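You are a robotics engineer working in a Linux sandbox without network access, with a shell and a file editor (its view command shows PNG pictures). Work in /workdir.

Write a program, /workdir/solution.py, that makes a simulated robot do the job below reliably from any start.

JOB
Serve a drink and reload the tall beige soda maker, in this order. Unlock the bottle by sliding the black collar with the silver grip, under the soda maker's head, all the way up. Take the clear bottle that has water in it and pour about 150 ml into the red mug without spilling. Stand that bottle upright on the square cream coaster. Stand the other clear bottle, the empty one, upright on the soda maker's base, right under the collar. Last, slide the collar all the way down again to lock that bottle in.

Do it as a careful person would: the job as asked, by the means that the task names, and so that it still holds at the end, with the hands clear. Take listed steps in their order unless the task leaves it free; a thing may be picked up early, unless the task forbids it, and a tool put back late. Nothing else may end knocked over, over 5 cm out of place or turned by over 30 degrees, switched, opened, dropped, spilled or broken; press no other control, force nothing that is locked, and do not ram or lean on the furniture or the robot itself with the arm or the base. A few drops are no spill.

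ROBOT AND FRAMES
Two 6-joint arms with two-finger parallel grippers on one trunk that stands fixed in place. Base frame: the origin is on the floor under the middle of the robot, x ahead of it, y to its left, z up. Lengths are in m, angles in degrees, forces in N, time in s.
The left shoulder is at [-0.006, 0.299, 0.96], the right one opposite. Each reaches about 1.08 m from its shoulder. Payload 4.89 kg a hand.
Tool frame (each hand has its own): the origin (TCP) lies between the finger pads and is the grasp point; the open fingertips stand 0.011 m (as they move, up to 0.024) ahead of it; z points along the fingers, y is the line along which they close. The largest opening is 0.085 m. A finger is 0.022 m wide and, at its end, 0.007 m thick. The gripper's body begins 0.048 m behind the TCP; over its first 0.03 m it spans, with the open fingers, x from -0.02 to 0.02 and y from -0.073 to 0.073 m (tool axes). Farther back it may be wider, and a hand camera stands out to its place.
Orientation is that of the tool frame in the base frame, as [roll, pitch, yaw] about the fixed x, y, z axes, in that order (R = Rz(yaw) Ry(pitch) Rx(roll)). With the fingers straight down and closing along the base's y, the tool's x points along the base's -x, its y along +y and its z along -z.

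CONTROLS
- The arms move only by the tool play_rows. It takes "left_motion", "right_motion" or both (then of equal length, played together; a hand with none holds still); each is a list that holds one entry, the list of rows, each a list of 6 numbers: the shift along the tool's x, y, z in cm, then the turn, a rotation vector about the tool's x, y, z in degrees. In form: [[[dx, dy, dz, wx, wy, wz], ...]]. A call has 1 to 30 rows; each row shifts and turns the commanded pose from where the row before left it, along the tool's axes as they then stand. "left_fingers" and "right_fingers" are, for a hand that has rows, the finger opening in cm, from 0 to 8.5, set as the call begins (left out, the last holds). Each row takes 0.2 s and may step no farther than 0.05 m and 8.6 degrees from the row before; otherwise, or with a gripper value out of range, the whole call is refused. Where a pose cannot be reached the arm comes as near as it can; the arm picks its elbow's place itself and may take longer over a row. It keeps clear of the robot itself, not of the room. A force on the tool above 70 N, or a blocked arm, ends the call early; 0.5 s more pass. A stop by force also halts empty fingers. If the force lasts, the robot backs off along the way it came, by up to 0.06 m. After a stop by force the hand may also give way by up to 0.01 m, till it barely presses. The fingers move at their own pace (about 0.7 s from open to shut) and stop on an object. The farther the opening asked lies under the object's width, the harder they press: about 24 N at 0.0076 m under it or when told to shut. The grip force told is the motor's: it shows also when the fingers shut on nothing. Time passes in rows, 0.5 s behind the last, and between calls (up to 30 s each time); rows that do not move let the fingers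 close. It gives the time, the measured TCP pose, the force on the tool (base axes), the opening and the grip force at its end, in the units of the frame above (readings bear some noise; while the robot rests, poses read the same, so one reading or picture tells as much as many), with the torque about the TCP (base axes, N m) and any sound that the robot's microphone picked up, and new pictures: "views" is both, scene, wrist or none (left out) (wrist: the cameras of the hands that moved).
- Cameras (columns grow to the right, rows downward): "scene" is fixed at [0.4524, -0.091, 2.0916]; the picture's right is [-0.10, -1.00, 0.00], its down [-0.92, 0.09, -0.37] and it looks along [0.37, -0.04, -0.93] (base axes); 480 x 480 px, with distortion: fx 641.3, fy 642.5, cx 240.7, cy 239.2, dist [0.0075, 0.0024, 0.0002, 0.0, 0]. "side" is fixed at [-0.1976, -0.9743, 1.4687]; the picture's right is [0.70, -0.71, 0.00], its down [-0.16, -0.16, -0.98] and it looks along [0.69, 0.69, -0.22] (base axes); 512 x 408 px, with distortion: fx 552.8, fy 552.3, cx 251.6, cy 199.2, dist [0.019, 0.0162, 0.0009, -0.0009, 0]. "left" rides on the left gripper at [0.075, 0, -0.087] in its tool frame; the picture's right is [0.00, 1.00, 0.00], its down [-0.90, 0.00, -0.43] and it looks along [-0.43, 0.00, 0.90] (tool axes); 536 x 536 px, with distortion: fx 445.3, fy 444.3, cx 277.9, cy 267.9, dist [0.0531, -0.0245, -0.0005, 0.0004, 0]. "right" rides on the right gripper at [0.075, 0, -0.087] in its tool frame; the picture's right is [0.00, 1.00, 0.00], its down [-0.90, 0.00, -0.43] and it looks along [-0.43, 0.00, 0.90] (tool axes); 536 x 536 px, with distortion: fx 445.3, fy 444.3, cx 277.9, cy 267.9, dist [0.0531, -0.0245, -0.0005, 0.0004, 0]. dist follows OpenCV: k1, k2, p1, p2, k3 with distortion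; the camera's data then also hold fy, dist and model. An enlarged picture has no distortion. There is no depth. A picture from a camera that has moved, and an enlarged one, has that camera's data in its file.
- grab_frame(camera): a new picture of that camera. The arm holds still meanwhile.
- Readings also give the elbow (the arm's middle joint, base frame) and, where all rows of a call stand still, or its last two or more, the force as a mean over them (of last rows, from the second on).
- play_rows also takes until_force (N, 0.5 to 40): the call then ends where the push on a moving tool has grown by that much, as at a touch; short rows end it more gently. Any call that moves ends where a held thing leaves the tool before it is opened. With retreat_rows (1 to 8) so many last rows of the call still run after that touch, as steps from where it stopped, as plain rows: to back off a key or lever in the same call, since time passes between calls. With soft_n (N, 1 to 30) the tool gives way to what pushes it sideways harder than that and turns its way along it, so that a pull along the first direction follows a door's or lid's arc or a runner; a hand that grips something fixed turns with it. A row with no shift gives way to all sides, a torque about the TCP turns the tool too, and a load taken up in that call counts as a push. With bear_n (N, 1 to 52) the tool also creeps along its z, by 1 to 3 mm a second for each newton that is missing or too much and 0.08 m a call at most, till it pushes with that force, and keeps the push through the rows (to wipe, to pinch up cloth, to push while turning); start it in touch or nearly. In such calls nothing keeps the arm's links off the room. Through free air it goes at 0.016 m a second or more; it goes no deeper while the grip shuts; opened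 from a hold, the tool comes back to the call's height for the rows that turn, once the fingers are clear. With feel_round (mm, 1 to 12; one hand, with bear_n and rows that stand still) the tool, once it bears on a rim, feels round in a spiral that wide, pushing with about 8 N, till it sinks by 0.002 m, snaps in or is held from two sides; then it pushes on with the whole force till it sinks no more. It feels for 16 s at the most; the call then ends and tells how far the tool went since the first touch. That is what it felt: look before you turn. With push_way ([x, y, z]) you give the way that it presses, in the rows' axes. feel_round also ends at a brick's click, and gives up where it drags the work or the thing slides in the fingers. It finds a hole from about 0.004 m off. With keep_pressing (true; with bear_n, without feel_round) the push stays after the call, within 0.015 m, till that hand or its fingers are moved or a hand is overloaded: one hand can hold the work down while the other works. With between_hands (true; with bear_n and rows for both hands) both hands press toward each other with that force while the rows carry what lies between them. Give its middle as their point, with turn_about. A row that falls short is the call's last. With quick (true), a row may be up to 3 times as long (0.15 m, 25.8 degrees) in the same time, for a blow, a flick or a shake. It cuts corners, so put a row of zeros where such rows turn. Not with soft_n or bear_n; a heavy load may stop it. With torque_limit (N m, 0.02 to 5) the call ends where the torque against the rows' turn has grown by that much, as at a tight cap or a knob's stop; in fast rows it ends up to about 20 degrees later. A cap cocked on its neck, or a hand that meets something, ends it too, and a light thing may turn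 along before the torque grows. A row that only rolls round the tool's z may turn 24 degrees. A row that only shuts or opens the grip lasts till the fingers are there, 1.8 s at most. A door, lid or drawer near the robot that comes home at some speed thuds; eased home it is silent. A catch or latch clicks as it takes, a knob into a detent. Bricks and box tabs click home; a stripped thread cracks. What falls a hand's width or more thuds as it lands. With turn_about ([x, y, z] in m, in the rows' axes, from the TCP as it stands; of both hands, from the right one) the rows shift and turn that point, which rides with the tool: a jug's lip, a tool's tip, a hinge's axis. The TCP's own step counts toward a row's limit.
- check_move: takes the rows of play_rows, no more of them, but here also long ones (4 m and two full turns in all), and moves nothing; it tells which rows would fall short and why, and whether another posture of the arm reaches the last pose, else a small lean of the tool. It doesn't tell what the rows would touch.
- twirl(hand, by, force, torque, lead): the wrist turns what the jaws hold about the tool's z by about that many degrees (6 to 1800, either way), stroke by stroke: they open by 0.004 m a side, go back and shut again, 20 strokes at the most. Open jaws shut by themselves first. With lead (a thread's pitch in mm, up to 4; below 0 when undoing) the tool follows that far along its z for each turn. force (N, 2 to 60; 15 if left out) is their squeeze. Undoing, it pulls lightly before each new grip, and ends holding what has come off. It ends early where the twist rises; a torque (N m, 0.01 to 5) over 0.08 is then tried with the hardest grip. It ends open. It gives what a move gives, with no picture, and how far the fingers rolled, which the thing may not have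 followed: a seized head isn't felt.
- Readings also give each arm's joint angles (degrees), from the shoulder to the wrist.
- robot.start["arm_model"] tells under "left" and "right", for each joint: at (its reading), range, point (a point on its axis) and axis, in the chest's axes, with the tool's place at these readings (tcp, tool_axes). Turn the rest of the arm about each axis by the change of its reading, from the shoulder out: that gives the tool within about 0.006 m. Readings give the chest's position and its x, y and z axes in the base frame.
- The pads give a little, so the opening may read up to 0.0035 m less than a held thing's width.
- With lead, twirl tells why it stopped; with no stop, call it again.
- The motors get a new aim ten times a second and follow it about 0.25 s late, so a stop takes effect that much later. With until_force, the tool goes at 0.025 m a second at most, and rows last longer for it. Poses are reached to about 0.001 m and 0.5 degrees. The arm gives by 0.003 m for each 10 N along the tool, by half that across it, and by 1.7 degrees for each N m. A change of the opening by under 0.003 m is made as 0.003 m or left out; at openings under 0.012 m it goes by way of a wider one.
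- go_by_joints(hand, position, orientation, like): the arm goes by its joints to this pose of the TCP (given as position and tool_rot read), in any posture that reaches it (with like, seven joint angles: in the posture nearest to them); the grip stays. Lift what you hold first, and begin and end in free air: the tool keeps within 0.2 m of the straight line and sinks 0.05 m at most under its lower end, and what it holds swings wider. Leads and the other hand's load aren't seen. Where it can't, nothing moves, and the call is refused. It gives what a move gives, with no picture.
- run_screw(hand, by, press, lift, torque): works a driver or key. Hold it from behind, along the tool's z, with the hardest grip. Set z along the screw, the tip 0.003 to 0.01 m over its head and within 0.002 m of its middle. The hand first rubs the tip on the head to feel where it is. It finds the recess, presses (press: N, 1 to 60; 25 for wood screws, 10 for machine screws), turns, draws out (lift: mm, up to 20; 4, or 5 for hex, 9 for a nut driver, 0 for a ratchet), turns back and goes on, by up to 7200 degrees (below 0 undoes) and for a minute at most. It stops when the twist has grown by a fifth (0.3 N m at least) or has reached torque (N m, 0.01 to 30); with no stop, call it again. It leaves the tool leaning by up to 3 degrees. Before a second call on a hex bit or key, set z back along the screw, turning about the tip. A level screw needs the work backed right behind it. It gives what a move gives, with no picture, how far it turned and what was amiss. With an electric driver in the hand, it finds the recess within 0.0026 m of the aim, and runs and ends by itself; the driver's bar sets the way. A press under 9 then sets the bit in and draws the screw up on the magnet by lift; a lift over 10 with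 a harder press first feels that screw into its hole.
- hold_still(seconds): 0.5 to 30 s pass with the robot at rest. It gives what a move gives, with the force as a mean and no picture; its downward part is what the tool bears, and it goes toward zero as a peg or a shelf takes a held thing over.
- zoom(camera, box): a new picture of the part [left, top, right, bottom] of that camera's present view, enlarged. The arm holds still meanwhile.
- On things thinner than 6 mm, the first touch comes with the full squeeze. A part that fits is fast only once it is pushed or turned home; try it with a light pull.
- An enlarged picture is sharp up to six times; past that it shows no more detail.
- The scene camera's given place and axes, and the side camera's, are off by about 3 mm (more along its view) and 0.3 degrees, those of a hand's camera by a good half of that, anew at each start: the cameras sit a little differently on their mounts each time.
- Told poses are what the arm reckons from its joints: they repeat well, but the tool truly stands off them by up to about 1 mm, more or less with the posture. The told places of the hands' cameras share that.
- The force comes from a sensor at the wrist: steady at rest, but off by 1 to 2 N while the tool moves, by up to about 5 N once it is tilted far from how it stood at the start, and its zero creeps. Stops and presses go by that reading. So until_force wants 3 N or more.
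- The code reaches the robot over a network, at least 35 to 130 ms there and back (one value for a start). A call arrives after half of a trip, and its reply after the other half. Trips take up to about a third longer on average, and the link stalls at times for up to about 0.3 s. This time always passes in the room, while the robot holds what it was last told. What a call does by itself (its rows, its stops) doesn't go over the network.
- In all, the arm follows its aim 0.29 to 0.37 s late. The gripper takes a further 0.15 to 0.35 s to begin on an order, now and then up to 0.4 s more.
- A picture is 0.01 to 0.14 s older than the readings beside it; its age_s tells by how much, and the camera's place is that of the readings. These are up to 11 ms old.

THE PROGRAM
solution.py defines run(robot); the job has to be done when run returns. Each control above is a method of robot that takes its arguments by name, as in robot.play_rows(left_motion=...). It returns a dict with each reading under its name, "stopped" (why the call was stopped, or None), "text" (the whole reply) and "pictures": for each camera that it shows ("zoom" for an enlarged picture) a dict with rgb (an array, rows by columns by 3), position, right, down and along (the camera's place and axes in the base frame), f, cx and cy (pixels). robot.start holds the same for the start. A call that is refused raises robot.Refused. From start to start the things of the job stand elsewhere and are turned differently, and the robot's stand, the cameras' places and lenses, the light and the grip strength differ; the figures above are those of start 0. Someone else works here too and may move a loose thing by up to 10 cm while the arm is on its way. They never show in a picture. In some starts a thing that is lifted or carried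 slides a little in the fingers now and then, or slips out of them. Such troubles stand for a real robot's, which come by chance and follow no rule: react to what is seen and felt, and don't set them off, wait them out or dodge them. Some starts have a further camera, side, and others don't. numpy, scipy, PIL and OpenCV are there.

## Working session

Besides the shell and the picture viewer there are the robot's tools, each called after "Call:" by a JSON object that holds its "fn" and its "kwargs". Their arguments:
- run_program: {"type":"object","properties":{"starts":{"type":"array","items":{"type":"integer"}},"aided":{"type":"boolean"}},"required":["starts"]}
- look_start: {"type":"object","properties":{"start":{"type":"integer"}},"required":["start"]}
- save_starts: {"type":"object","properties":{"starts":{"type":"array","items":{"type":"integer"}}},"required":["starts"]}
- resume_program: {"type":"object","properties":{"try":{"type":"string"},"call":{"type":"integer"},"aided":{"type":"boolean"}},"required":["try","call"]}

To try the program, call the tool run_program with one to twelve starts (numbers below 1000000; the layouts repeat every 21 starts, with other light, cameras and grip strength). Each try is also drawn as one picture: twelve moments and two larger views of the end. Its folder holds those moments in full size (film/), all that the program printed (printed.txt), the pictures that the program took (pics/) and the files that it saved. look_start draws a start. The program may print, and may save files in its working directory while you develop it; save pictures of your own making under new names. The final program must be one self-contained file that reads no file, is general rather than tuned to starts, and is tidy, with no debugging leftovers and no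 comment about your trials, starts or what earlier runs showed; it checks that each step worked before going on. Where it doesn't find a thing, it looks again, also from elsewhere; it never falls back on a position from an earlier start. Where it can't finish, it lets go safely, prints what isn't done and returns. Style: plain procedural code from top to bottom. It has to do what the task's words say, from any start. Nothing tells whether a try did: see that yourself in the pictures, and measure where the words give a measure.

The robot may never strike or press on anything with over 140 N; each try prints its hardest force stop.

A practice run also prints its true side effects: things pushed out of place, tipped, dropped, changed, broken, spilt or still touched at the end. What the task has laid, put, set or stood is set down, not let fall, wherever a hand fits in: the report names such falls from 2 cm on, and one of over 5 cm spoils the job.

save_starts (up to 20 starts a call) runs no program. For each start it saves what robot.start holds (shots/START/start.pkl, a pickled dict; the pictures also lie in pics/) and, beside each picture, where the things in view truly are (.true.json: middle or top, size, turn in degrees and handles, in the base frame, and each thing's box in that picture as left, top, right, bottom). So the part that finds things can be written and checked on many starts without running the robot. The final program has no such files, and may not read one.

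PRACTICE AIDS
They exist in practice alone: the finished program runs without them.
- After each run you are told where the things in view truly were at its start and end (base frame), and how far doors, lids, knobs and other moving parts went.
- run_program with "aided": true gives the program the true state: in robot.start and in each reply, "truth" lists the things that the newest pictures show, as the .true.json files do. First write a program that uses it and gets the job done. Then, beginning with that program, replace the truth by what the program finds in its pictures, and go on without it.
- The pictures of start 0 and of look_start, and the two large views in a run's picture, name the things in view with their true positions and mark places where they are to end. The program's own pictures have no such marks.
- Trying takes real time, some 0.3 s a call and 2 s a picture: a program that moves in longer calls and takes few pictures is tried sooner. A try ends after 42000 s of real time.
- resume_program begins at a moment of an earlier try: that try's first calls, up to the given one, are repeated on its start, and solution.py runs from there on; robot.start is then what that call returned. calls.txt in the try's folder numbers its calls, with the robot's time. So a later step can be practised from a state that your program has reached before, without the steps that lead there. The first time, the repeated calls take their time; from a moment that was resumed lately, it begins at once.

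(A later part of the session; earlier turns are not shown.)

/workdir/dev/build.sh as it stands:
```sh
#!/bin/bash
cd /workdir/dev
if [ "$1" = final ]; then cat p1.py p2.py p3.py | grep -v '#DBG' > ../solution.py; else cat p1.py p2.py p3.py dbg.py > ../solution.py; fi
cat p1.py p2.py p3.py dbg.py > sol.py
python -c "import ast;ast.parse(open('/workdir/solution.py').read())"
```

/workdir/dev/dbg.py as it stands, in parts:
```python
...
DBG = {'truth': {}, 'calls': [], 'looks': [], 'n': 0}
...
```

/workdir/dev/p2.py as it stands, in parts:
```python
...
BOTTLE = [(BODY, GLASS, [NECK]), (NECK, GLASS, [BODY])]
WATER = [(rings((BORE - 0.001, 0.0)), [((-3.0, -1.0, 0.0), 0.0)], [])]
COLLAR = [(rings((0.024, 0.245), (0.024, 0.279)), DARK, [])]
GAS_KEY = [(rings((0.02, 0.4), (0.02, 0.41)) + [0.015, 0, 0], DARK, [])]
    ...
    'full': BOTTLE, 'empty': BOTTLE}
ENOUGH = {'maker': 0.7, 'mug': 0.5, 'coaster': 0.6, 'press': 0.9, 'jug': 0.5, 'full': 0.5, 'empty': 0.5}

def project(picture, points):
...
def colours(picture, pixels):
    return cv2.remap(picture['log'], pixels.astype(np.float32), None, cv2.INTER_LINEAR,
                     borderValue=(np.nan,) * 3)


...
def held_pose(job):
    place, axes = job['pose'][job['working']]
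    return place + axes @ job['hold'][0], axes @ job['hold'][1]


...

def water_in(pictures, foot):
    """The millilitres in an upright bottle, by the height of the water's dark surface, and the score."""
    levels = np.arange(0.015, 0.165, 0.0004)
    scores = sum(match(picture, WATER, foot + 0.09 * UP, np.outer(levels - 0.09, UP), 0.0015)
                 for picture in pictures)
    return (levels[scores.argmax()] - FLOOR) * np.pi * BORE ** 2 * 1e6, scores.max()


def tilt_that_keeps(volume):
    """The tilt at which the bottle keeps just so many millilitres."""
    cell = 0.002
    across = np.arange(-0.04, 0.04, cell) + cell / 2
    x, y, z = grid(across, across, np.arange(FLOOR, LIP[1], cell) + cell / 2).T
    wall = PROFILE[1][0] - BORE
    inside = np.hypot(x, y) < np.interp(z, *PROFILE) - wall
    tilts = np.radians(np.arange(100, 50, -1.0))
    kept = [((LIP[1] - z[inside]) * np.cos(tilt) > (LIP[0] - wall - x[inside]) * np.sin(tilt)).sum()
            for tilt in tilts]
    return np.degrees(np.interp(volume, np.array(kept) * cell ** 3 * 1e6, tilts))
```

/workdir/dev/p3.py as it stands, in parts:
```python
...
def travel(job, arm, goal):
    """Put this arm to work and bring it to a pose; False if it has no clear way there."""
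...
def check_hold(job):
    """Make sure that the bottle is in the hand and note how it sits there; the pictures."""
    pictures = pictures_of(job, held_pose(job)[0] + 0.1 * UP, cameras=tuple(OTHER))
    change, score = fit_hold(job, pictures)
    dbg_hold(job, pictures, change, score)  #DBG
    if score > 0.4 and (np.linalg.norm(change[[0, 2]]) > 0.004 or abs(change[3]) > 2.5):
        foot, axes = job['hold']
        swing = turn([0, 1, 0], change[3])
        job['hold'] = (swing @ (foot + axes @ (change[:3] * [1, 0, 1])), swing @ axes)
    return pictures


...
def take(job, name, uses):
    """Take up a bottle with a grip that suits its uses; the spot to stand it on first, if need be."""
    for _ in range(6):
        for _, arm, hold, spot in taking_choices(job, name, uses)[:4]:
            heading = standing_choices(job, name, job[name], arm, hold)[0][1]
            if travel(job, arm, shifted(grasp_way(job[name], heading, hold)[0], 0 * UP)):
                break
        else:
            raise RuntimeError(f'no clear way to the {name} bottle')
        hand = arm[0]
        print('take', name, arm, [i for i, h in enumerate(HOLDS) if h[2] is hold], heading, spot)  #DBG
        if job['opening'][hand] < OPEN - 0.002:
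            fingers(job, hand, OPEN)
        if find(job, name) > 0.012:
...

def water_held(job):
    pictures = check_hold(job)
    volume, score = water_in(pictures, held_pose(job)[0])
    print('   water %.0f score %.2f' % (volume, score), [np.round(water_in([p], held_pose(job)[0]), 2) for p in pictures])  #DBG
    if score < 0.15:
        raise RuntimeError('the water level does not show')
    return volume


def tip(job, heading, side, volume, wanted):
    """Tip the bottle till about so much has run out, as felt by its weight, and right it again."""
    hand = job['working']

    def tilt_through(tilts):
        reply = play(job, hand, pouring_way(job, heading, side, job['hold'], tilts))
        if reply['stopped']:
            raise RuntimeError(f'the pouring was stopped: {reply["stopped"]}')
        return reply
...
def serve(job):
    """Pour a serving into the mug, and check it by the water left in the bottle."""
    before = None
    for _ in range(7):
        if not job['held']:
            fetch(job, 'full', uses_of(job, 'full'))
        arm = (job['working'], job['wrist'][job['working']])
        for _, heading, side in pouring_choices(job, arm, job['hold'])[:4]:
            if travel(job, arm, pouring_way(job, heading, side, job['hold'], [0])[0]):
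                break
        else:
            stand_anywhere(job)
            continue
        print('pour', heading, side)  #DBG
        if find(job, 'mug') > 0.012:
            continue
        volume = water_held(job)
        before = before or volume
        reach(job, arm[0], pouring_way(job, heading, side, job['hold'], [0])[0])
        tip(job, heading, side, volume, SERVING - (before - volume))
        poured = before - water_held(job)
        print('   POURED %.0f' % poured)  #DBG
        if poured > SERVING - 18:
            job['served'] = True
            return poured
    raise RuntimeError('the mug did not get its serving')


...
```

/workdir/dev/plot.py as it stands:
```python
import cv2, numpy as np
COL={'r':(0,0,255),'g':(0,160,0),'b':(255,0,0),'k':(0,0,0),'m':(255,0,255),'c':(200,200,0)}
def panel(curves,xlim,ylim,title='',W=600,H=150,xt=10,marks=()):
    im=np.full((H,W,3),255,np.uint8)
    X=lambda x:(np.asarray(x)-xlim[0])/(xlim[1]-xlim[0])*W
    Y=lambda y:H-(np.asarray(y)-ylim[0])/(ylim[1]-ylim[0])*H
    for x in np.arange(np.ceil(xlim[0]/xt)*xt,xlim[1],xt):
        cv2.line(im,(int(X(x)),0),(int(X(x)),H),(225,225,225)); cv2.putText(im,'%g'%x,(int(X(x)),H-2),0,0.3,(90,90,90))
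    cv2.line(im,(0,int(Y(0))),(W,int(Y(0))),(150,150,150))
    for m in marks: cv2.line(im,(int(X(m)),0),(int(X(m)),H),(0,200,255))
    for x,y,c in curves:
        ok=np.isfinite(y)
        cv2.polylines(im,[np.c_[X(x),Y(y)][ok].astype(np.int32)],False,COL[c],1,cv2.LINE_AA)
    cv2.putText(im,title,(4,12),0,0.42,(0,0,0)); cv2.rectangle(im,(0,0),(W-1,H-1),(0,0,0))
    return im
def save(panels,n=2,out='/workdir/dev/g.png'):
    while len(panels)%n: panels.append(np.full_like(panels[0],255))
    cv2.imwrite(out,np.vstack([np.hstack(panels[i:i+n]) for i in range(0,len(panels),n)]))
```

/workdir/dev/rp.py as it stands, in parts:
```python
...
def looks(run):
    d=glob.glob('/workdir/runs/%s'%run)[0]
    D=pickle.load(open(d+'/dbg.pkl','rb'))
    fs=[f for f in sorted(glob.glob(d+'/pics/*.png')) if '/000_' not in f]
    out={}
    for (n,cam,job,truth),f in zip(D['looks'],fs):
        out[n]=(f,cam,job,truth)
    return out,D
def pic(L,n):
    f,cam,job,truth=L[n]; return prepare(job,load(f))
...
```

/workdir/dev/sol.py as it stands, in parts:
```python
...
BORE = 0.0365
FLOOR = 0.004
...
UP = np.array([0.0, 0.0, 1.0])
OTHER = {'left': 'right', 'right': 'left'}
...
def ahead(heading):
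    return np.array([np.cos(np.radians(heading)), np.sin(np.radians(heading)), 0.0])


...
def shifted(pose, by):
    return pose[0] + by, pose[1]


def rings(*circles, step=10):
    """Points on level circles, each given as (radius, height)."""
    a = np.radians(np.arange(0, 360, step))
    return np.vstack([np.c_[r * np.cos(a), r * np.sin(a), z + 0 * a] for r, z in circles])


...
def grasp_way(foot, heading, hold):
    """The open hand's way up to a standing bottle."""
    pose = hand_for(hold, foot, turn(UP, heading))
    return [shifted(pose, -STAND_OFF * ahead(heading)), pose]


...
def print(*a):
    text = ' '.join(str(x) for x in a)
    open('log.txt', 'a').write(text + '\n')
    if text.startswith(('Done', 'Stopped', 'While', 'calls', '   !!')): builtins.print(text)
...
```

```bash
cd /workdir/dev && python - <<'EOF'
import re
s=open('p2.py').read()
a=s.index('def water_in'); b=s.index('def tilt_that_keeps')
s=s[:a]+'''def water_in(picture, foot, volumes):
    """Which of these volumes (ml) an upright bottle holds, by the dark rim of its water; and the score."""
    levels = FLOOR + volumes / (np.pi * BORE ** 2 * 1e6)
    sight = np.degrees(np.arctan2(*(foot - picture['position'])[1::-1]))
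    far = BORE * np.array([ahead(sight + angle) for angle in range(-60, 61, 4)])
    scores = 0
    for arc, under, over, weights in ((far, -0.0035, -0.0011, (3, 3, 2)), (far, -0.0011, 0.0013, (-8, 0, 8)),
                                      (-far, -0.0007, 0.001, (3, 3, 2))):
        lower, upper = (colours(picture, project(picture, foot + arc + np.multiply.outer(levels + lift, UP)[:, None]))
                        for lift in (under, over))
        scores = scores + np.nansum(np.tanh((lower - upper) @ weights), axis=1) / len(arc)
    dbg_scores(volumes, scores)  #DBG
    return volumes[scores.argmax()], scores.max()


'''+s[b:]
s=s.replace("WATER = [(rings((BORE - 0.001, 0.0)), [((-3.0, -1.0, 0.0), 0.0)], [])]\n","")
open('p2.py','w').write(s)
open('dbg.py','a').write('''def dbg_scores(volumes, scores):
    DBG['scores'] = (volumes, scores)
''')
EOF
./build.sh; cat > t10.py <<'EOF'
from rp import *
import plot
L,D=looks('011_start6')
ns=[34,42,51,62,79,161,165,172];P=[]
for n in ns:
    p=pic(L,n);job=L[n][2];foot=held_pose(job)[0] if job['held'] else job['full']
    v,s=water_in(p,foot,np.arange(100,640,1.0))
    P.append(plot.panel([(*DBG['scores'],'k')],(100,640),(-1,2.5),'%d %.0f %.2f'%(n,v,s),H=120,xt=50))
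plot.save(P,out='g2.png')
EOF
python t10.py
```

```text
(no output)
```

View /workdir/dev/g2.png

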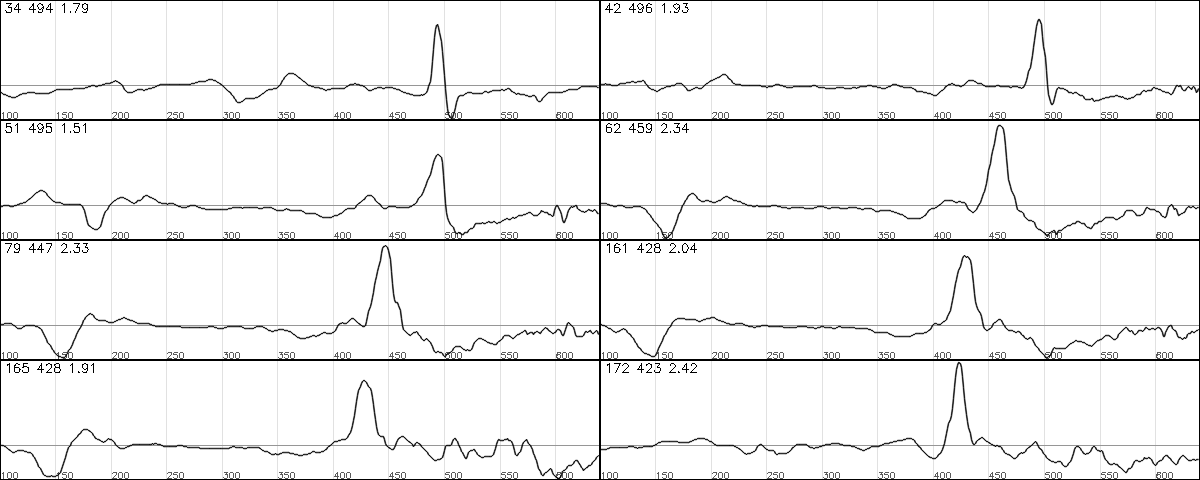

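```bash
cd /workdir/dev && python - <<'EOF'
s=open('p3.py').read()
a=s.index('def water_held'); b=s.index('def tip(')
s=s[:a]+'''def water_held(job, least, most):
    """The millilitres in the held bottle, seen by the camera of the hand that holds it."""
    for _ in range(3):
        picture = check_hold(job)[list(OTHER).index(job['working'])]
        volume, score = water_in(picture, held_pose(job)[0], np.arange(least, most))
        print('   water %.0f score %.2f' % (volume, score))  #DBG
        if score > 0.6:
            return volume
    raise RuntimeError('the water level does not show')


'''+s[b:]
s=s.replace("volume = water_held(job)\n","volume = water_held(job, 150, 630)\n").replace("poured = before - water_held(job)","poured = before - water_held(job, 50, volume + 10)")
s=s.replace("if travel(job, arm, shifted(grasp_way(job[name], heading, hold)[0], 0 * UP)):","if travel(job, arm, grasp_way(job[name], heading, hold)[0]):")
s=s.replace("if score > 0.4 and (np","if score > 0.45 and (np")
open('p3.py','w').write(s)
s=open('p2.py').read()
s=s.replace("'jug': 0.5","'jug': 0.35")
open('p2.py','w').write(s)
EOF
./build.sh
```

```text
(no output)
```

Call:
{"fn": "run_program", "kwargs": {"starts": [6,0,1,2], "aided": true}}

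```text
start 6: the program ran to its end; ended at 257 s after 160 calls; force stops 0; side effects: none; picture: runs/012_start6/film.png
truly, at the start (base frame, m): bottle collar middle [0.968, 0.097, 1.159], slid to 0.046 (shut 0.0, open 0.046); soda bottle middle [0.985, 0.097, 1.031], turned 0.0 degrees; mug middle [0.764, -0.028, 0.942], turned -150.0 degrees; transfer coaster middle [0.703, 0.142, 0.902], turned 111.0 degrees; soda bottle middle [0.93, -0.114, 1.011], turned 86.0 degrees; soda maker seat top [0.985, 0.097, 0.921], turned -90.0 degrees
truly, at the end (base frame, m): bottle collar middle [0.968, 0.097, 1.159], slid to 0.046 (shut 0.0, open 0.046); soda bottle middle [0.705, 0.142, 1.016], turned 15.0 degrees; mug middle [0.764, -0.028, 0.942], turned -150.0 degrees; transfer coaster middle [0.703, 0.142, 0.902], turned 111.0 degrees; soda bottle middle [0.984, 0.098, 1.031], turned 103.0 degrees; soda maker seat top [0.985, 0.097, 0.921], turned -90.0 degrees
truly, parts that move: bottle collar slides from 0 (shut) to 46 (open) mm: 46 at the start, -0 to 46 on the way, 46 at the end; soda maker gas key slides from 0 (shut) to 8 (open) mm: -0 at the start, -0 to -0 on the way, -0 at the end; coffee mill crank turns from 0 (shut) to 360 (open) degrees: -0 at the start, -0 to -0 on the way, -0 at the end; citrus press lever turns from 0 (shut) to 60 (open) degrees: -0 at the start, -0 to -0 on the way, -0 at the end; baking counter first fourth drawer slides from 0 (shut) to 432 (open) mm: 0 at the start, 0 to 0 on the way, 0 at the end
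Done: about 138 ml served, and the soda maker is reloaded.
calls 160 looks 60 t 257.1 cpu 23

start 0: the program ran to its end; ended at 73 s after 32 calls; force stops 0; side effects: none; picture: runs/012_start0/film.png
truly, at the start (base frame, m): bottle collar middle [0.968, -0.024, 1.159], slid to 0.046 (shut 0.0, open 0.046); soda bottle middle [0.985, -0.024, 1.031], turned 0.0 degrees; mug middle [0.797, -0.325, 0.942], turned -32.0 degrees; transfer coaster middle [0.96, 0.119, 0.902], turned 42.0 degrees; soda bottle middle [1.035, -0.158, 1.011], turned -170.0 degrees; soda maker seat top [0.985, -0.024, 0.921], turned -90.0 degrees
truly, at the end (base frame, m): bottle collar middle [0.968, -0.024, 1.205], slid to 0.0 (shut 0.0, open 0.046); soda bottle middle [0.985, -0.024, 1.031], turned 0.0 degrees; mug middle [0.797, -0.325, 0.942], turned -32.0 degrees; transfer coaster middle [0.96, 0.119, 0.902], turned 42.0 degrees; soda bottle middle [1.035, -0.158, 1.011], turned -170.0 degrees; soda maker seat top [0.985, -0.024, 0.921], turned -90.0 degrees
truly, parts that move: bottle collar slides from 0 (shut) to 46 (open) mm: 46 at the start, -0 to 46 on the way, 0 at the end; soda maker gas key slides from 0 (shut) to 8 (open) mm: -0 at the start, -0 to -0 on the way, -0 at the end; citrus press lever turns from 0 (shut) to 60 (open) degrees: -0 at the start, -0 to -0 on the way, -0 at the end; baking counter first fourth drawer slides from 0 (shut) to 432 (open) mm: 0 at the start, 0 to 0 on the way, 0 at the end; coffee mill crank turns from 0 (shut) to 360 (open) degrees: -0 at the start, -0 to -0 on the way, -0 at the end
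Stopped: no clear way to the full bottle. Not done: pour the drink; stand the bottle on the coaster; stand the empty bottle under the collar; lock it in.
calls 32 looks 8 t 73.4 cpu 24

start 1: the program ran to its end; ended at 257 s after 158 calls; force stops 0; side effects: none; picture: runs/012_start1/film.png
truly, at the start (base frame, m): bottle collar middle [0.908, 0.07, 1.159], slid to 0.046 (shut 0.0, open 0.046); soda bottle middle [0.925, 0.07, 1.031], turned 0.0 degrees; mug middle [0.717, -0.392, 0.942], turned -91.0 degrees; transfer coaster middle [0.704, 0.066, 0.902], turned -62.0 degrees; soda bottle middle [0.796, -0.081, 1.011], turned -129.0 degrees; soda maker seat top [0.925, 0.07, 0.921], turned -90.0 degrees
truly, at the end (base frame, m): bottle collar middle [0.908, 0.07, 1.159], slid to 0.046 (shut 0.0, open 0.046); soda bottle middle [0.707, 0.063, 1.016], turned 9.0 degrees; mug middle [0.717, -0.392, 0.942], turned -91.0 degrees; transfer coaster middle [0.704, 0.066, 0.902], turned -62.0 degrees; soda bottle middle [0.925, 0.07, 1.031], turned -120.0 degrees; soda maker seat top [0.925, 0.07, 0.921], turned -90.0 degrees
truly, parts that move: bottle collar slides from 0 (shut) to 46 (open) mm: 46 at the start, -0 to 46 on the way, 46 at the end; soda maker gas key slides from 0 (shut) to 8 (open) mm: -0 at the start, -0 to -0 on the way, -0 at the end; citrus press lever turns from 0 (shut) to 60 (open) degrees: -0 at the start, -0 to -0 on the way, -0 at the end; baking counter first fourth drawer slides from 0 (shut) to 432 (open) mm: 0 at the start, 0 to 0 on the way, 0 at the end; coffee mill crank turns from 0 (shut) to 360 (open) degrees: -0 at the start, -0 to -0 on the way, -0 at the end; milk frother key slides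 from 0 (shut) to 3 (open) mm: -0 at the start, -0 to -0 on the way, -0 at the end
Done: about 134 ml served, and the soda maker is reloaded.
calls 158 looks 54 t 257.1 cpu 23

start 2: the program ran to its end; ended at 293 s after 195 calls; force stops 0; side effects: none; picture: runs/012_start2/film.png
truly, at the start (base frame, m): bottle collar middle [0.918, 0.02, 1.159], slid to 0.046 (shut 0.0, open 0.046); soda bottle middle [0.935, 0.02, 1.031], turned 0.0 degrees; mug middle [0.704, -0.091, 0.942], turned -67.0 degrees; transfer coaster middle [0.751, 0.087, 0.902], turned 156.0 degrees; soda bottle middle [0.974, -0.117, 1.011], turned -66.0 degrees; soda maker seat top [0.935, 0.02, 0.921], turned -90.0 degrees
truly, at the end (base frame, m): bottle collar middle [0.918, 0.02, 1.162], slid to 0.0437 (shut 0.0, open 0.046); soda bottle middle [0.745, 0.086, 1.016], turned 5.0 degrees; mug middle [0.704, -0.091, 0.942], turned -67.0 degrees; transfer coaster middle [0.751, 0.087, 0.902], turned 156.0 degrees; soda bottle middle [0.934, 0.02, 1.031], turned -50.0 degrees; soda maker seat top [0.935, 0.02, 0.921], turned -90.0 degrees
truly, parts that move: bottle collar slides from 0 (shut) to 46 (open) mm: 46 at the start, -0 to 46 on the way, 43.7 at the end; soda maker gas key slides from 0 (shut) to 8 (open) mm: -0 at the start, -0 to -0 on the way, -0 at the end; citrus press lever turns from 0 (shut) to 60 (open) degrees: -0 at the start, -0 to -0 on the way, -0 at the end; baking counter first fourth drawer slides from 0 (shut) to 432 (open) mm: 0 at the start, 0 to 0 on the way, 0 at the end; coffee mill crank turns from 0 (shut) to 360 (open) degrees: -0 at the start, -0 to -0 on the way, -0 at the end
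Done: about 140 ml served, and the soda maker is reloaded.
calls 195 looks 63 t 292.9 cpu 20
```

```bash
cd /workdir; for s in 6 2; do echo == $s; cut -c1-200 runs/012_start$s/log.txt | grep -v 'call .* stopped'; done
```

```text
== 6
   maker   #5 score 1.30 [0.76 0.34 0.19] d 0.80 err [-2.4 -0.8] kept [-2.4 -0.8]
   mug     #5 score 2.34 [0.81 0.84 0.70] d 0.69 err [-2.2 -0.8] kept [-2.2 -0.8] handle 210.0 -150.0
   coaster #5 score 1.84 [0.68 0.28 0.90] d 0.63 err [-0.7 -0.5] kept [-0.7 -0.5]
   empty   #5 score 1.82 [0.65 0.75 0.42] d 0.77 err [ 1.5 -0.4] kept [ 1.5 -0.4]
   press   #5 score 1.34 [0.63 0.70 0.00] d 0.82 [ 0.996 -0.297]
   jug     #5 score 0.45 [0.00 0.46 0.00] d 0.74 [ 0.766 -0.5  ]
   maker   #11 score 1.60 [0.42 0.75 0.29] d 0.35 err [1.1 1.6] kept [1.1 1.6]
   collar z 0.1 F 0.5 [0.3, 0.6] 0.0095
   collar z 44.6 F -15.5 [1.7, 0.9] 0.0095
   collar z 46.7 F -17.0 [3.9, -0.2] 0.0095
   collar z 46.5 F -13.1 [1.2, 1.1] 0.0095
   collar z 46.2 F -6.8 [0.8, 0.3] 0.0095
   collar z 46.1 F -2.6 [1.4, 0.5] 0.0095
   collar height 44.0 seen 0.5 44.5 46.0
   maker   #29 score 0.95 [0.27 0.54] d 0.38 err [-1.6  2.2] kept [-1.6  2.2]
take full ('left', 1) [0] -15.0 None
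   full    #35 score 1.11 [0.30 0.60 0.06] d 0.25 err [0.6 0.4] kept [0.6 0.4]
   hold #42 [-2.4  1.1  0.8 -1. ] score 0.62 w 0.0794 true [-0.8, 0.3, 0.7] tilt 0 mine 0.2
pour 0.0 -1
   mug     #48 score 0.81 [0.00 0.00 0.66] d 1.16 err [ 1.9 -1.4] kept [-2.2 -0.8] handle 210.0 -150.0
   hold #51 [0.9 0.1 0.9 1.2] score 0.51 w 0.0794 true [-0.5, -0.6, 0.4] tilt 0 mine 0.2
   water 491 score 1.60
   tilt 78.7 -> 86.4 96.4 693.1702344546381
   log [(1.1, 617.7), (2.3, 582.1), (3.4, 555.6)] missing 10
   hold #60 [ 0.4  0.8 -0.2  0.4] score 0.48 w 0.0794 true [0.2, -0.0, 0.4] tilt 0 mine 0.1
   water 353 score 1.48
   POURED 138
stand full coaster 0.0
   coaster #66 score 1.39 [0.00 0.65 0.59] d 0.75 err [1.  0.1] kept [1.  0.1]
   hold #68 [-1.  -1.   1.6  1.1] score 0.40 w 0.0794 true [-0.2, -0.7, 0.7] tilt 0 mine 0.3
   touch stopped in row 13 (left hand): the force on the tool changed by as much as was asked; the commanded pose now lies on the row's line, as far along as the tool got foot -0.2 [1.5, -0.1, -3.7]
   full    #76 score 0.88 [0.39 0.10 0.24] d 0.25 err [-0.5 -0.8] kept [-0.5 -0.8]
take empty ('right', -1) [3] 15.0 None
   empty   #82 score 1.57 [0.29 0.54 0.58] d 0.23 err [2.6 2. ] kept [2.6 2. ]
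   hold #89 [ 0.1 -0.2  3.3 -0.5] score 0.73 w 0.0759 true [-2.2, 0.5, -0.5] tilt 0 mine 0.2
stand empty maker 30.0
   maker   #94 score 1.05 [0.54 0.00 0.35] d 0.83 err [13.2 -2. ] kept [13.2 -2. ]
stand empty maker 30.0
   maker   #98 score 1.04 [0.53 0.00 0.36] d 0.83 err [13.3 -1.8] kept [13.3 -1.8]
   hold #101 [-0.9 -0.1  4.7 -0.3] score 0.59 w 0.0759 true [-2.0, 0.1, 0.2] tilt 0 mine 0.1
   touch stopped in row 9 (right hand): the force on the tool changed by as much as was asked; the commanded pose now lies on the row's line, as far along as the tool got foot 5.1 [-1.4, 1.0, 0.8]
   empty   #109 score 1.01 [0.61 0.43 -0.18] d 0.23 err [0.6 0.4] kept [0.6 0.4]
   neck offset [-11.3   3.5   0. ] true [-12.   4.]
   touch stopped in row 10 (right hand): the force on the tool changed by as much as was asked; the commanded pose now lies on the row's line, as far along as the tool got foot 5.8 [-1.4, 0.7, 1.1]
   neck offset [ 0.9 -0.7  0. ] true [ 1. -1.]
   maker   #134 score 1.25 [0.22 0.51 0.37] d 0.85 err [ 0.8 -2.5] kept [ 0.8 -2.5]
   maker   #138 score 1.27 [0.24 0.52 0.36] d 0.38 err [ 1.3 -1.7] kept [ 1.3 -1.7]
   collar z -0.1 F -0.1 [-2.8, -0.4] 0.0095
   collar z -37.7 F 13.1 [1.1, -3.0] 0.0095
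   collar z -40.4 F 13.2 [1.2, -3.4] 0.0095
   collar z -43.1 F 13.3 [1.9, -2.9] 0.0095
   collar z -46.2 F 14.4 [1.1, -2.7] 0.0095
   collar z -46.2 F 9.4 [1.0, -3.0] 0.0095
   collar z -46.1 F 7.8 [0.5, -2.9] 0.0095
   collar z -46.1 F 6.8 [0.7, -3.2] 0.0095
   collar z -46.0 F 4.5 [0.1, -3.2] 0.0095
   collar height 1.5 seen 45.0 0.5 0.0
   maker   #159 score 1.26 [0.37 0.74] d 0.34 err [-4.4 -4.4] kept [-4.4 -4.4]
Done: about 138 ml served, and the soda maker is reloaded.
calls 160 looks 60 t 257.1 cpu 23
== 2
   maker   #5 score 1.48 [0.72 0.31 0.48] d 0.79 err [0.1 1.5] kept [0.1 1.5]
   mug     #5 score 1.89 [0.77 0.81 0.28] d 0.64 err [ 2.  -0.3] kept [ 2.  -0.3] handle 292.5 -67.0
   coaster #5 score 1.95 [0.78 0.77 0.43] d 0.66 err [-0.1 -0.5] kept [-0.1 -0.5]
   empty   #5 score 1.67 [0.61 0.64 0.42] d 0.80 err [1.1 1.1] kept [1.1 1.1]
   press   #5 score 2.23 [0.60 0.70 0.92] d 0.82 [ 0.995 -0.295]
   NOT FOUND jug     #5 score 0.17 [0.06 0.07 0.04] [ 0.775 -0.31   0.9  ] None
   maker   #11 score 1.80 [0.42 0.60 0.65] d 0.35 err [-2.4  1.2] kept [-2.4  1.2]
   collar z 0.1 F 0.7 [-0.2, -1.8] 0.0096
   collar z 45.0 F -13.1 [2.5, -2.8] 0.0096
   collar z 46.4 F -14.0 [1.7, -2.9] 0.0096
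   collar z 46.7 F -16.0 [2.3, -2.6] 0.0096
   collar z 46.3 F -10.4 [1.4, -3.0] 0.0096
   collar z 46.3 F -6.4 [1.9, -2.7] 0.0096
   collar z 46.2 F -4.6 [2.6, -3.0] 0.0096
   collar z 46.2 F -2.8 [2.3, -2.8] 0.0096
   collar height 46.0 seen 2.0 48.5 46.0
   maker   #32 score 0.96 [0.27 0.54] d 0.39 err [-0.9  1.2] kept [-0.9  1.2]
take full ('left', 1) [0] -15.0 None
   full    #38 score 1.19 [0.25 0.47 0.33] d 0.25 err [-4.9 -0.3] kept [-4.9 -0.3]
   hold #45 [ 2.2 -0.3 -1.1 -0.5] score 0.47 w 0.0797 true [4.3, 0.4, 0.8] tilt 1 mine 0.3
pour -60.0 -1
   mug     #51 score 0.55 [0.00 0.10 0.31] d 2.00 err [ 0.1 -2.4] kept [ 2.  -0.3] handle 292.5 -67.0
   hold #53 [ 2.3 -2.3  8.2 -0. ] score 0.33 w 0.0787 true [3.2, 0.3, -2.9] tilt 0 mine 0.1
   water 397 score 1.78
   tilt 82.0 -> 90.1 92.2 50.96839959225281
   log [(1.0, 48.9), (2.1, 10.2)] missing 13
   hold #61 [-0.1 -2.9 13.9 -0.3] score 0.29 w 0.0775 true [0.4, 0.1, -3.1] tilt 0 mine 0.1
   water 257 score 1.32
   POURED 140
stand full coaster 0.0
   coaster #67 score 0.78 [0.00 0.61 0.02] d 0.73 err [-3.  -1.7] kept [-3.  -1.7]
   hold #69 [ 1.  -1.2 -4.8  1.4] score 0.51 w 0.0775 true [0.6, 0.3, -3.0] tilt 0 mine 0.0
   touch stopped in row 15 (left hand): the force on the tool changed by as much as was asked; the commanded pose now lies on the row's line, as far along as the tool got foot -1.5 [-0.1, -1.9, -0.3]
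   full    #77 score 1.11 [0.38 0.38 0.20] d 0.25 err [-1.5 -2.5] kept [-1.5 -2.5]
take empty ('right', -1) [3] 22.5 None
   empty   #83 score 1.56 [0.57 0.48 0.35] d 0.23 err [1.8 1.1] kept [1.8 1.1]
   hold #91 [-1.7  1.8  4.2 -0.6] score 0.79 w 0.08 true [-0.7, -0.0, 0.2] tilt 0 mine 0.3
stand empty maker 37.5
   maker   #96 score 1.03 [0.50 0.00 0.38] d 0.79 err [-11.5   3. ] kept [-11.5   3. ]
   hold #99 [-1.  -1.1 -0.1 -0.1] score 0.55 w 0.08 true [0.5, -1.2, -4.6] tilt 1 mine 0.1
   touch stopped in row 9 (right hand): the force on the tool changed by as much as was asked; the commanded pose now lies on the row's line, as far along as the tool got foot 4.1 [-0.7, 4.9, -0.4]
   empty   #108 score 1.13 [0.48 0.33 0.17] d 0.23 err [1.7 1.9] kept [1.7 1.9]
   neck offset [10.4 -1.8  0. ] true [12. -2.]
   touch stopped in row 10 (right hand): the force on the tool changed by as much as was asked; the commanded pose now lies on the row's line, as far along as the tool got foot 4.1 [-1.3, 4.8, -0.9]
   neck offset [ 0.7 -1.9  0. ] true [ 1. -2.]
   touch stopped in row 9 (right hand): the force on the tool changed by as much as was asked; the commanded pose now lies on the row's line, as far along as the tool got foot 4.8 [-1.4, 4.7, -0.1]
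   neck offset [-1.1  1.2  0. ] true [1. 0.]
   maker   #148 score 1.23 [0.59 0.22 0.26] d 0.38 err [-9.5  2.4] kept [-9.5  2.4]
   collar z -1.8 F 0.2 [-1.8, 7.4] 0.0099
   collar z -35.0 F 11.1 [-0.1, 7.7] 0.0099
   collar z -38.3 F 10.9 [0.4, 8.0] 0.0099
   collar z -40.8 F 11.0 [0.2, 7.9] 0.0099
   collar z -43.8 F 11.4 [0.0, 8.2] 0.0099
   collar z -43.8 F 8.9 [-0.2, 8.0] 0.0099
   collar z -43.8 F 6.7 [0.2, 8.1] 0.0099
   collar z -43.8 F 5.5 [-0.2, 8.1] 0.0099
   collar z -43.8 F 3.8 [-0.4, 8.0] 0.0099
   collar height 4.5 seen 44.0 2.5 4.0
   maker   #169 score 1.27 [0.81 0.31] d 0.35 err [-0.7  1.8] kept [-0.7  1.8]
   maker   #173 score 1.65 [0.77 0.20 0.53] d 0.80 err [-1.2  0.9] kept [-0.7  1.8]
   collar z -2.2 F -0.1 [-1.4, 7.9] 0.0099
   collar z -2.1 F 0.7 [-1.5, 7.6] 0.0099
   collar z -2.3 F 4.7 [-0.6, 7.0] 0.0099
   collar z -2.4 F 9.2 [0.0, 7.5] 0.0099
   collar z -3.9 F 11.8 [0.1, 7.6] 0.0099
   collar z -4.0 F 6.9 [-0.2, 7.4] 0.0099
   collar z -4.0 F 5.5 [-0.4, 7.5] 0.0099
   collar z -4.0 F 5.4 [-0.7, 7.5] 0.0099
   collar z -4.0 F 3.7 [-0.7, 7.5] 0.0099
   collar height 2.5 seen 3.0 1.0 2.3
   maker   #194 score 1.18 [0.79 0.24] d 0.80 err [-2.6  0.3] kept [-0.7  1.8]
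Done: about 140 ml served, and the soda maker is reloaded.
calls 195 looks 63 t 292.9 cpu 20
```

View /workdir/runs/012_start6/film.png

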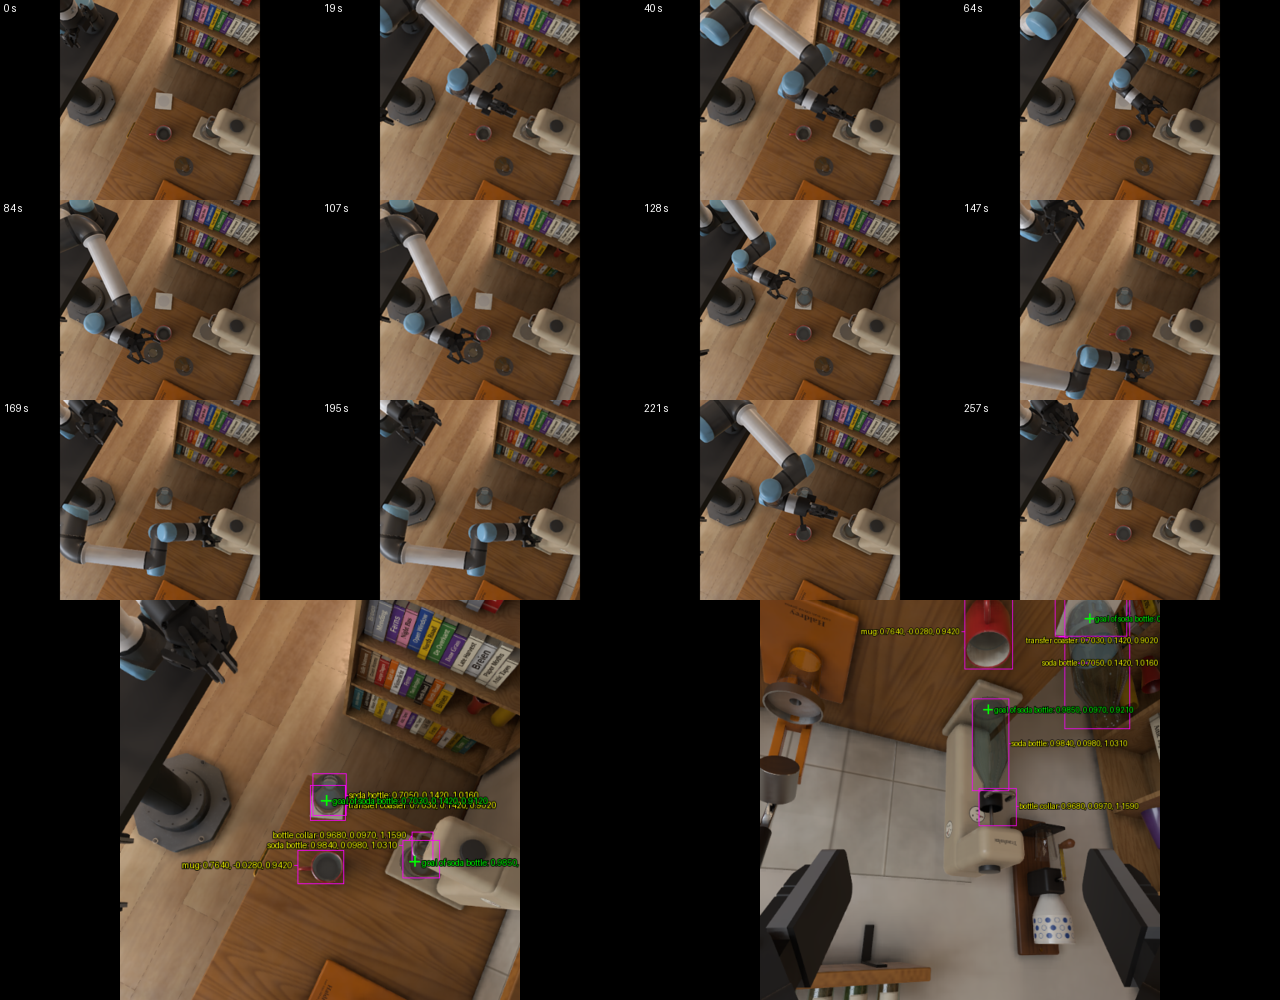

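```bash
cd /workdir && for s in 0 1; do echo == $s; cut -c1-200 runs/012_start$s/log.txt | grep -v 'call .* stopped'; done; cd dev; cat > t11.py <<'EOF'
from rp import *
L,D=looks('012_start6')
for i in range(138,152):
    c,a,r=D['calls'][i]
    h='left'
    m=a.get(h+'_motion')
    print(i+1,c,len(m[0]) if m else '',np.sum(m[0],0).round(2) if m else '',{k:v for k,v in a.items() if 'motion' not in k},r.get('t'),r.get(h+'_position'),r.get(h+'_tool_rot'),r.get(h+'_contact_force'),r.get(h+'_moment'))
print(D['calls'][143][2]['text'][:900])
EOF
python t11.py
```

```text
== 0
   maker   #5 score 1.80 [0.82 0.58 0.39] d 0.82 err [ 2.7 -1.9] kept [ 2.7 -1.9]
   mug     #5 score 1.94 [0.74 0.84 0.39] d 0.69 err [ 1.8 -2.1] kept [ 1.8 -2.1] handle 330.0 -32.0
   coaster #5 score 2.36 [0.74 0.93 0.70] d 0.79 err [ 2.1 -1.4] kept [ 2.1 -1.4]
   empty   #5 score 1.40 [0.72 0.69 0.00] d 0.84 err [ 1.2 -1.7] kept [ 1.2 -1.7]
   press   #5 score 2.02 [0.54 0.56 0.90] d 0.82 [ 0.998 -0.3  ]
   NOT FOUND jug     #5 score 0.18 [-0.08 0.10 0.17] [ 0.765 -0.305  0.9  ] None
   maker   #10 score 1.91 [0.78 0.42 0.57] d 0.35 err [-4.7  1.9] kept [-4.7  1.9]
   collar z -0.4 F 0.1 [0.3, 0.6] 0.0099
   collar z 44.8 F -9.3 [7.1, 1.3] 0.0099
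   collar z 45.7 F -11.3 [7.3, 1.1] 0.0099
   collar z 45.8 F -12.8 [6.4, 0.8] 0.0099
   collar z 45.8 F -15.3 [6.8, 1.0] 0.0099
   collar z 45.8 F -14.8 [3.2, 0.5] 0.0099
   collar z 45.8 F -12.6 [3.6, 0.9] 0.0099
   collar z 45.6 F -7.3 [4.3, 0.6] 0.0099
   collar z 45.5 F -1.7 [3.0, 0.0] 0.0099
   collar height 45.0 seen 0.0 45.0 46.0
   maker   #31 score 1.07 [0.65 0.27] d 0.39 err [-5.7  1.3] kept [-5.7  1.3]
Stopped: no clear way to the full bottle. Not done: pour the drink; stand the bottle on the coaster; stand the empty bottle under the collar; lock it in.
calls 32 looks 8 t 73.4 cpu 24
== 1
   maker   #5 score 1.45 [0.82 0.41 0.23] d 0.77 err [-1.2 -1.5] kept [-1.2 -1.5]
   mug     #5 score 1.41 [0.16 0.81 0.48] d 0.67 err [-0.8 -2.7] kept [-0.8 -2.7] handle 270.0 -91.0
   coaster #5 score 2.45 [0.95 0.58 0.90] d 0.65 err [-0.8 -1.9] kept [-0.8 -1.9]
   empty   #5 score 1.40 [0.53 0.28 0.60] d 0.69 err [-1.  -1.4] kept [-1.  -1.4]
   press   #5 score 2.08 [0.65 0.64 0.78] d 0.81 [ 0.997 -0.249]
   jug     #5 score 0.72 [0.00 0.16 0.56] d 1.25 [ 0.707 -0.527]
   maker   #11 score 1.53 [0.40 0.76 0.21] d 0.35 err [-2.4 -1.5] kept [-2.4 -1.5]
   collar z -0.1 F 0.1 [-1.5, 0.1] 0.0095
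   collar z 46.2 F -14.0 [-0.1, -0.2] 0.0095
   collar z 46.6 F -15.8 [1.0, 0.6] 0.0095
   collar z 46.7 F -16.9 [1.4, -0.7] 0.0095
   collar z 45.9 F -11.7 [-1.2, -0.6] 0.0095
   collar z 45.8 F -6.8 [-0.8, -0.3] 0.0095
   collar z 45.8 F -2.5 [-2.1, 0.0] 0.0095
   collar height 44.5 seen 0.0 44.5 46.0
   maker   #30 score 0.95 [0.26 0.54] d 0.38 err [-3.9 -0.9] kept [-3.9 -0.9]
take full ('left', 1) [0] -15.0 None
   full    #36 score 1.07 [0.32 0.58 0.02] d 0.25 err [-2.9 -0.6] kept [-2.9 -0.6]
   hold #43 [ 1.8 -3.2 -0.2  0.2] score 0.59 w 0.0794 true [2.6, 0.3, -0.0] tilt 0 mine 0.1
pour -30.0 1
   mug     #50 score 1.18 [0.00 0.69 0.34] d 0.69 err [-0.8 -1.2] kept [-0.8 -1.2] handle 270.0 -91.0
   hold #53 [ 2.6 -1.4  1.9  1.1] score 0.40 w 0.0794 true [2.9, 0.7, 0.2] tilt 0 mine 0.0
   water 397 score 1.56
   tilt 82.0 -> 90.1 99.2 438.3282364933741
   log [(1.0, 408.8), (2.1, 373.1)] missing 24
   hold #61 [ 3.2 -1.6  1.1  1.1] score 0.33 w 0.0794 true [2.8, 0.3, -0.1] tilt 0 mine 0.1
   water 263 score 1.41
   POURED 134
stand full coaster 0.0
   coaster #67 score 1.34 [0.00 0.61 0.58] d 0.71 err [-0.8 -2.8] kept [-0.8 -2.8]
   hold #69 [ 3.9 -1.6  0.2  1.6] score 0.56 w 0.0788 true [2.8, 0.1, -1.8] tilt 0 mine 0.2
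   touch stopped in row 11 (left hand): the force on the tool changed by as much as was asked; the commanded pose now lies on the row's line, as far along as the tool got foot 2.1 [-2.4, -0.4, -2.0]
   full    #77 score 1.38 [0.42 0.53 0.28] d 0.26 err [ 0.  -1.6] kept [ 0.  -1.6]
take empty ('right', 1) [0] 37.5 None
   empty   #84 score 1.44 [0.50 0.37 0.41] d 0.25 err [-1.   1.3] kept [-1.   1.3]
   hold #91 [  1.    1.5 -12.1   0.6] score 0.40 w 0.0794 true [0.1, -0.2, -8.3] tilt 0 mine 0.0
stand empty maker 45.0
   maker   #96 score 1.00 [0.50 0.00 0.34] d 0.79 err [-0.1  0.5] kept [-3.9 -0.9]
   hold #99 [ 0.6  0.2 -9.2  0.4] score 0.55 w 0.0794 true [0.1, -0.5, -9.0] tilt 0 mine 0.0
   touch stopped in row 14 (right hand): the force on the tool changed by as much as was asked; the commanded pose now lies on the row's line, as far along as the tool got foot -0.3 [-1.9, -3.4, -1.9]
   empty   #108 score 1.14 [0.64 0.46 -0.11] d 0.26 err [-1.6  1.4] kept [-1.6  1.4]
   neck offset [4.  2.5 0. ] true [3. 2.]
   touch stopped in row 9 (right hand): the force on the tool changed by as much as was asked; the commanded pose now lies on the row's line, as far along as the tool got foot 0.2 [-1.3, -2.9, -1.2]
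   neck offset [0.8 0.2 0. ] true [0. 0.]
   maker   #136 score 1.41 [0.49 0.50 0.27] d 0.38 err [-4.3  1.5] kept [-4.3  1.5]
   collar z -0.2 F 0.3 [-2.7, -2.6] 0.0101
   collar z -38.8 F 12.3 [-1.8, -3.3] 0.0101
   collar z -41.6 F 12.3 [-1.2, -3.4] 0.0101
   collar z -44.9 F 12.2 [-1.7, -3.3] 0.0101
   collar z -46.5 F 12.9 [-0.8, -3.5] 0.0101
   collar z -46.5 F 9.9 [-1.1, -3.4] 0.0101
   collar z -46.4 F 8.2 [-1.8, -3.0] 0.0101
   collar z -46.3 F 7.0 [-0.5, -3.7] 0.0101
   collar z -46.3 F 5.0 [-1.6, -3.0] 0.0101
   collar height 1.0 seen 45.0 0.0 0.0
   maker   #157 score 1.34 [0.43 0.76] d 0.34 err [-3.8  1.2] kept [-3.8  1.2]
Done: about 134 ml served, and the soda maker is reloaded.
calls 158 looks 54 t 257.1 cpu 23
139 play_rows 3 [0 0 0 0 0 0] {'left_fingers': 2.4} 223.2 [0.8566, 0.0825, 1.2103] [-90.1, 0.0, -79.9] [1.3, 0.5, -0.5] [0.06, -0.1, -0.08]
140 play_rows 2 [-0.02  0.03  0.08  0.1   0.1   0.  ] {} 224.5 [0.8574, 0.0828, 1.2102] [-90.1, 0.0, -79.9] [1.2, 0.3, 0.0] [0.04, -0.05, -0.03]
141 play_rows 7 [0.01 0.01 6.   0.1  0.1  0.  ] {} 226.7 [0.9157, 0.0922, 1.2105] [-89.5, 0.1, -80.3] [-1.7, 0.0, -0.3] [0.05, -0.15, -0.02]
142 hold_still   {'seconds': 0.5} 227.8 [0.9157, 0.0922, 1.2105] [-89.5, 0.1, -80.4] [-2.5, -0.3, -0.2] [0.03, -0.12, 0.02]
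143 play_rows 3 [0 0 0 0 0 0] {'left_fingers': 0.4} 229.6 [0.916, 0.0923, 1.2099] [-89.6, 0.1, -80.4] [-2.8, -0.4, -0.4] [0.05, -0.16, -0.05]
144 play_rows 15 [-0.08  4.59  0.05 -0.4  -0.4  -0.1 ] {'until_force': 40} 233.4 [0.9161, 0.0923, 1.1723] [-89.1, -0.2, -80.1] [1.1, -3.0, 13.0] [0.11, -0.3, -0.05]
145 play_rows 2 [-0.   0.3 -0.   0.   0.   0. ] {} 234.7 [0.9161, 0.0922, 1.1696] [-89.1, -0.2, -80.1] [1.2, -3.4, 13.1] [0.1, -0.26, -0.14]
146 play_rows 2 [-0.   0.3 -0.   0.   0.   0. ] {} 235.9 [0.916, 0.0921, 1.1669] [-89.1, -0.2, -80.1] [1.9, -2.9, 13.2] [0.16, -0.26, -0.07]
147 play_rows 2 [-0.   0.3 -0.   0.   0.   0. ] {} 237.1 [0.9162, 0.0921, 1.1638] [-89.1, -0.2, -80.1] [1.1, -2.7, 14.3] [0.15, -0.16, -0.15]
148 hold_still   {'seconds': 0.5} 238.2 [0.9162, 0.0921, 1.1638] [-89.1, -0.2, -80.1] [2.1, -3.4, 13.9] [0.09, -0.25, 0.01]
149 play_rows 2 [ 0.   -0.21  0.    0.    0.    0.  ] {} 239.4 [0.9162, 0.0921, 1.1638] [-89.2, -0.2, -80.1] [1.0, -3.0, 9.3] [0.08, -0.23, 0.02]
150 hold_still   {'seconds': 0.5} 240.6 [0.9162, 0.0921, 1.1638] [-89.3, -0.2, -80.0] [0.5, -2.7, 9.5] [0.12, -0.18, -0.15]
151 play_rows 2 [ 0.   -0.14  0.    0.    0.    0.  ] {} 241.8 [0.9162, 0.0921, 1.1639] [-89.4, -0.1, -80.0] [0.5, -2.9, 7.7] [0.12, -0.17, -0.06]
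152 hold_still   {'seconds': 0.5} 242.9 [0.9162, 0.0921, 1.1639] [-89.5, -0.1, -80.0] [0.9, -3.1, 8.1] [0.1, -0.1, -0.01]
t: 233.4
left_position: [0.9161, 0.0923, 1.1723]
left_tool_rot: [-89.1, -0.2, -80.1]
left_contact_force: [1.1, -3.0, 13.0]
left_moment: [0.11, -0.3, -0.05]
left_grip_width: 0.0095
left_grip_force: 24.5
left_joint angles: [20.1, 47.7, 0.0, 39.0, -2.3, -120.0, -90.3]
left_elbow: [0.3529, 0.305, 1.246]
right_position: [0.519, -0.185, 1.4202]
right_tool_rot: [179.9, 41.7, -154.2]
right_contact_force: [-1.3, 0.7, 0.4]
right_moment: [-0.02, -0.1, -0.15]
right_grip_width: 0.0851
right_grip_force: 0.1
right_joint angles: [5.5, -14.1, 0.0, 79.3, 105.0, 76.5, -15.5]
right_elbow: [-0.0441, -0.4232, 1.372]
left joints allow a turn about the tool's z of: [80.0, -260.0]
chest position: [-0.0003, -0.0002, 0.9601]
chest axes: [[1.0, 0.0, 0.0004], [0.0, 1.0, 0.0002], [-0.0004, -0.0002, 1.0]]
```

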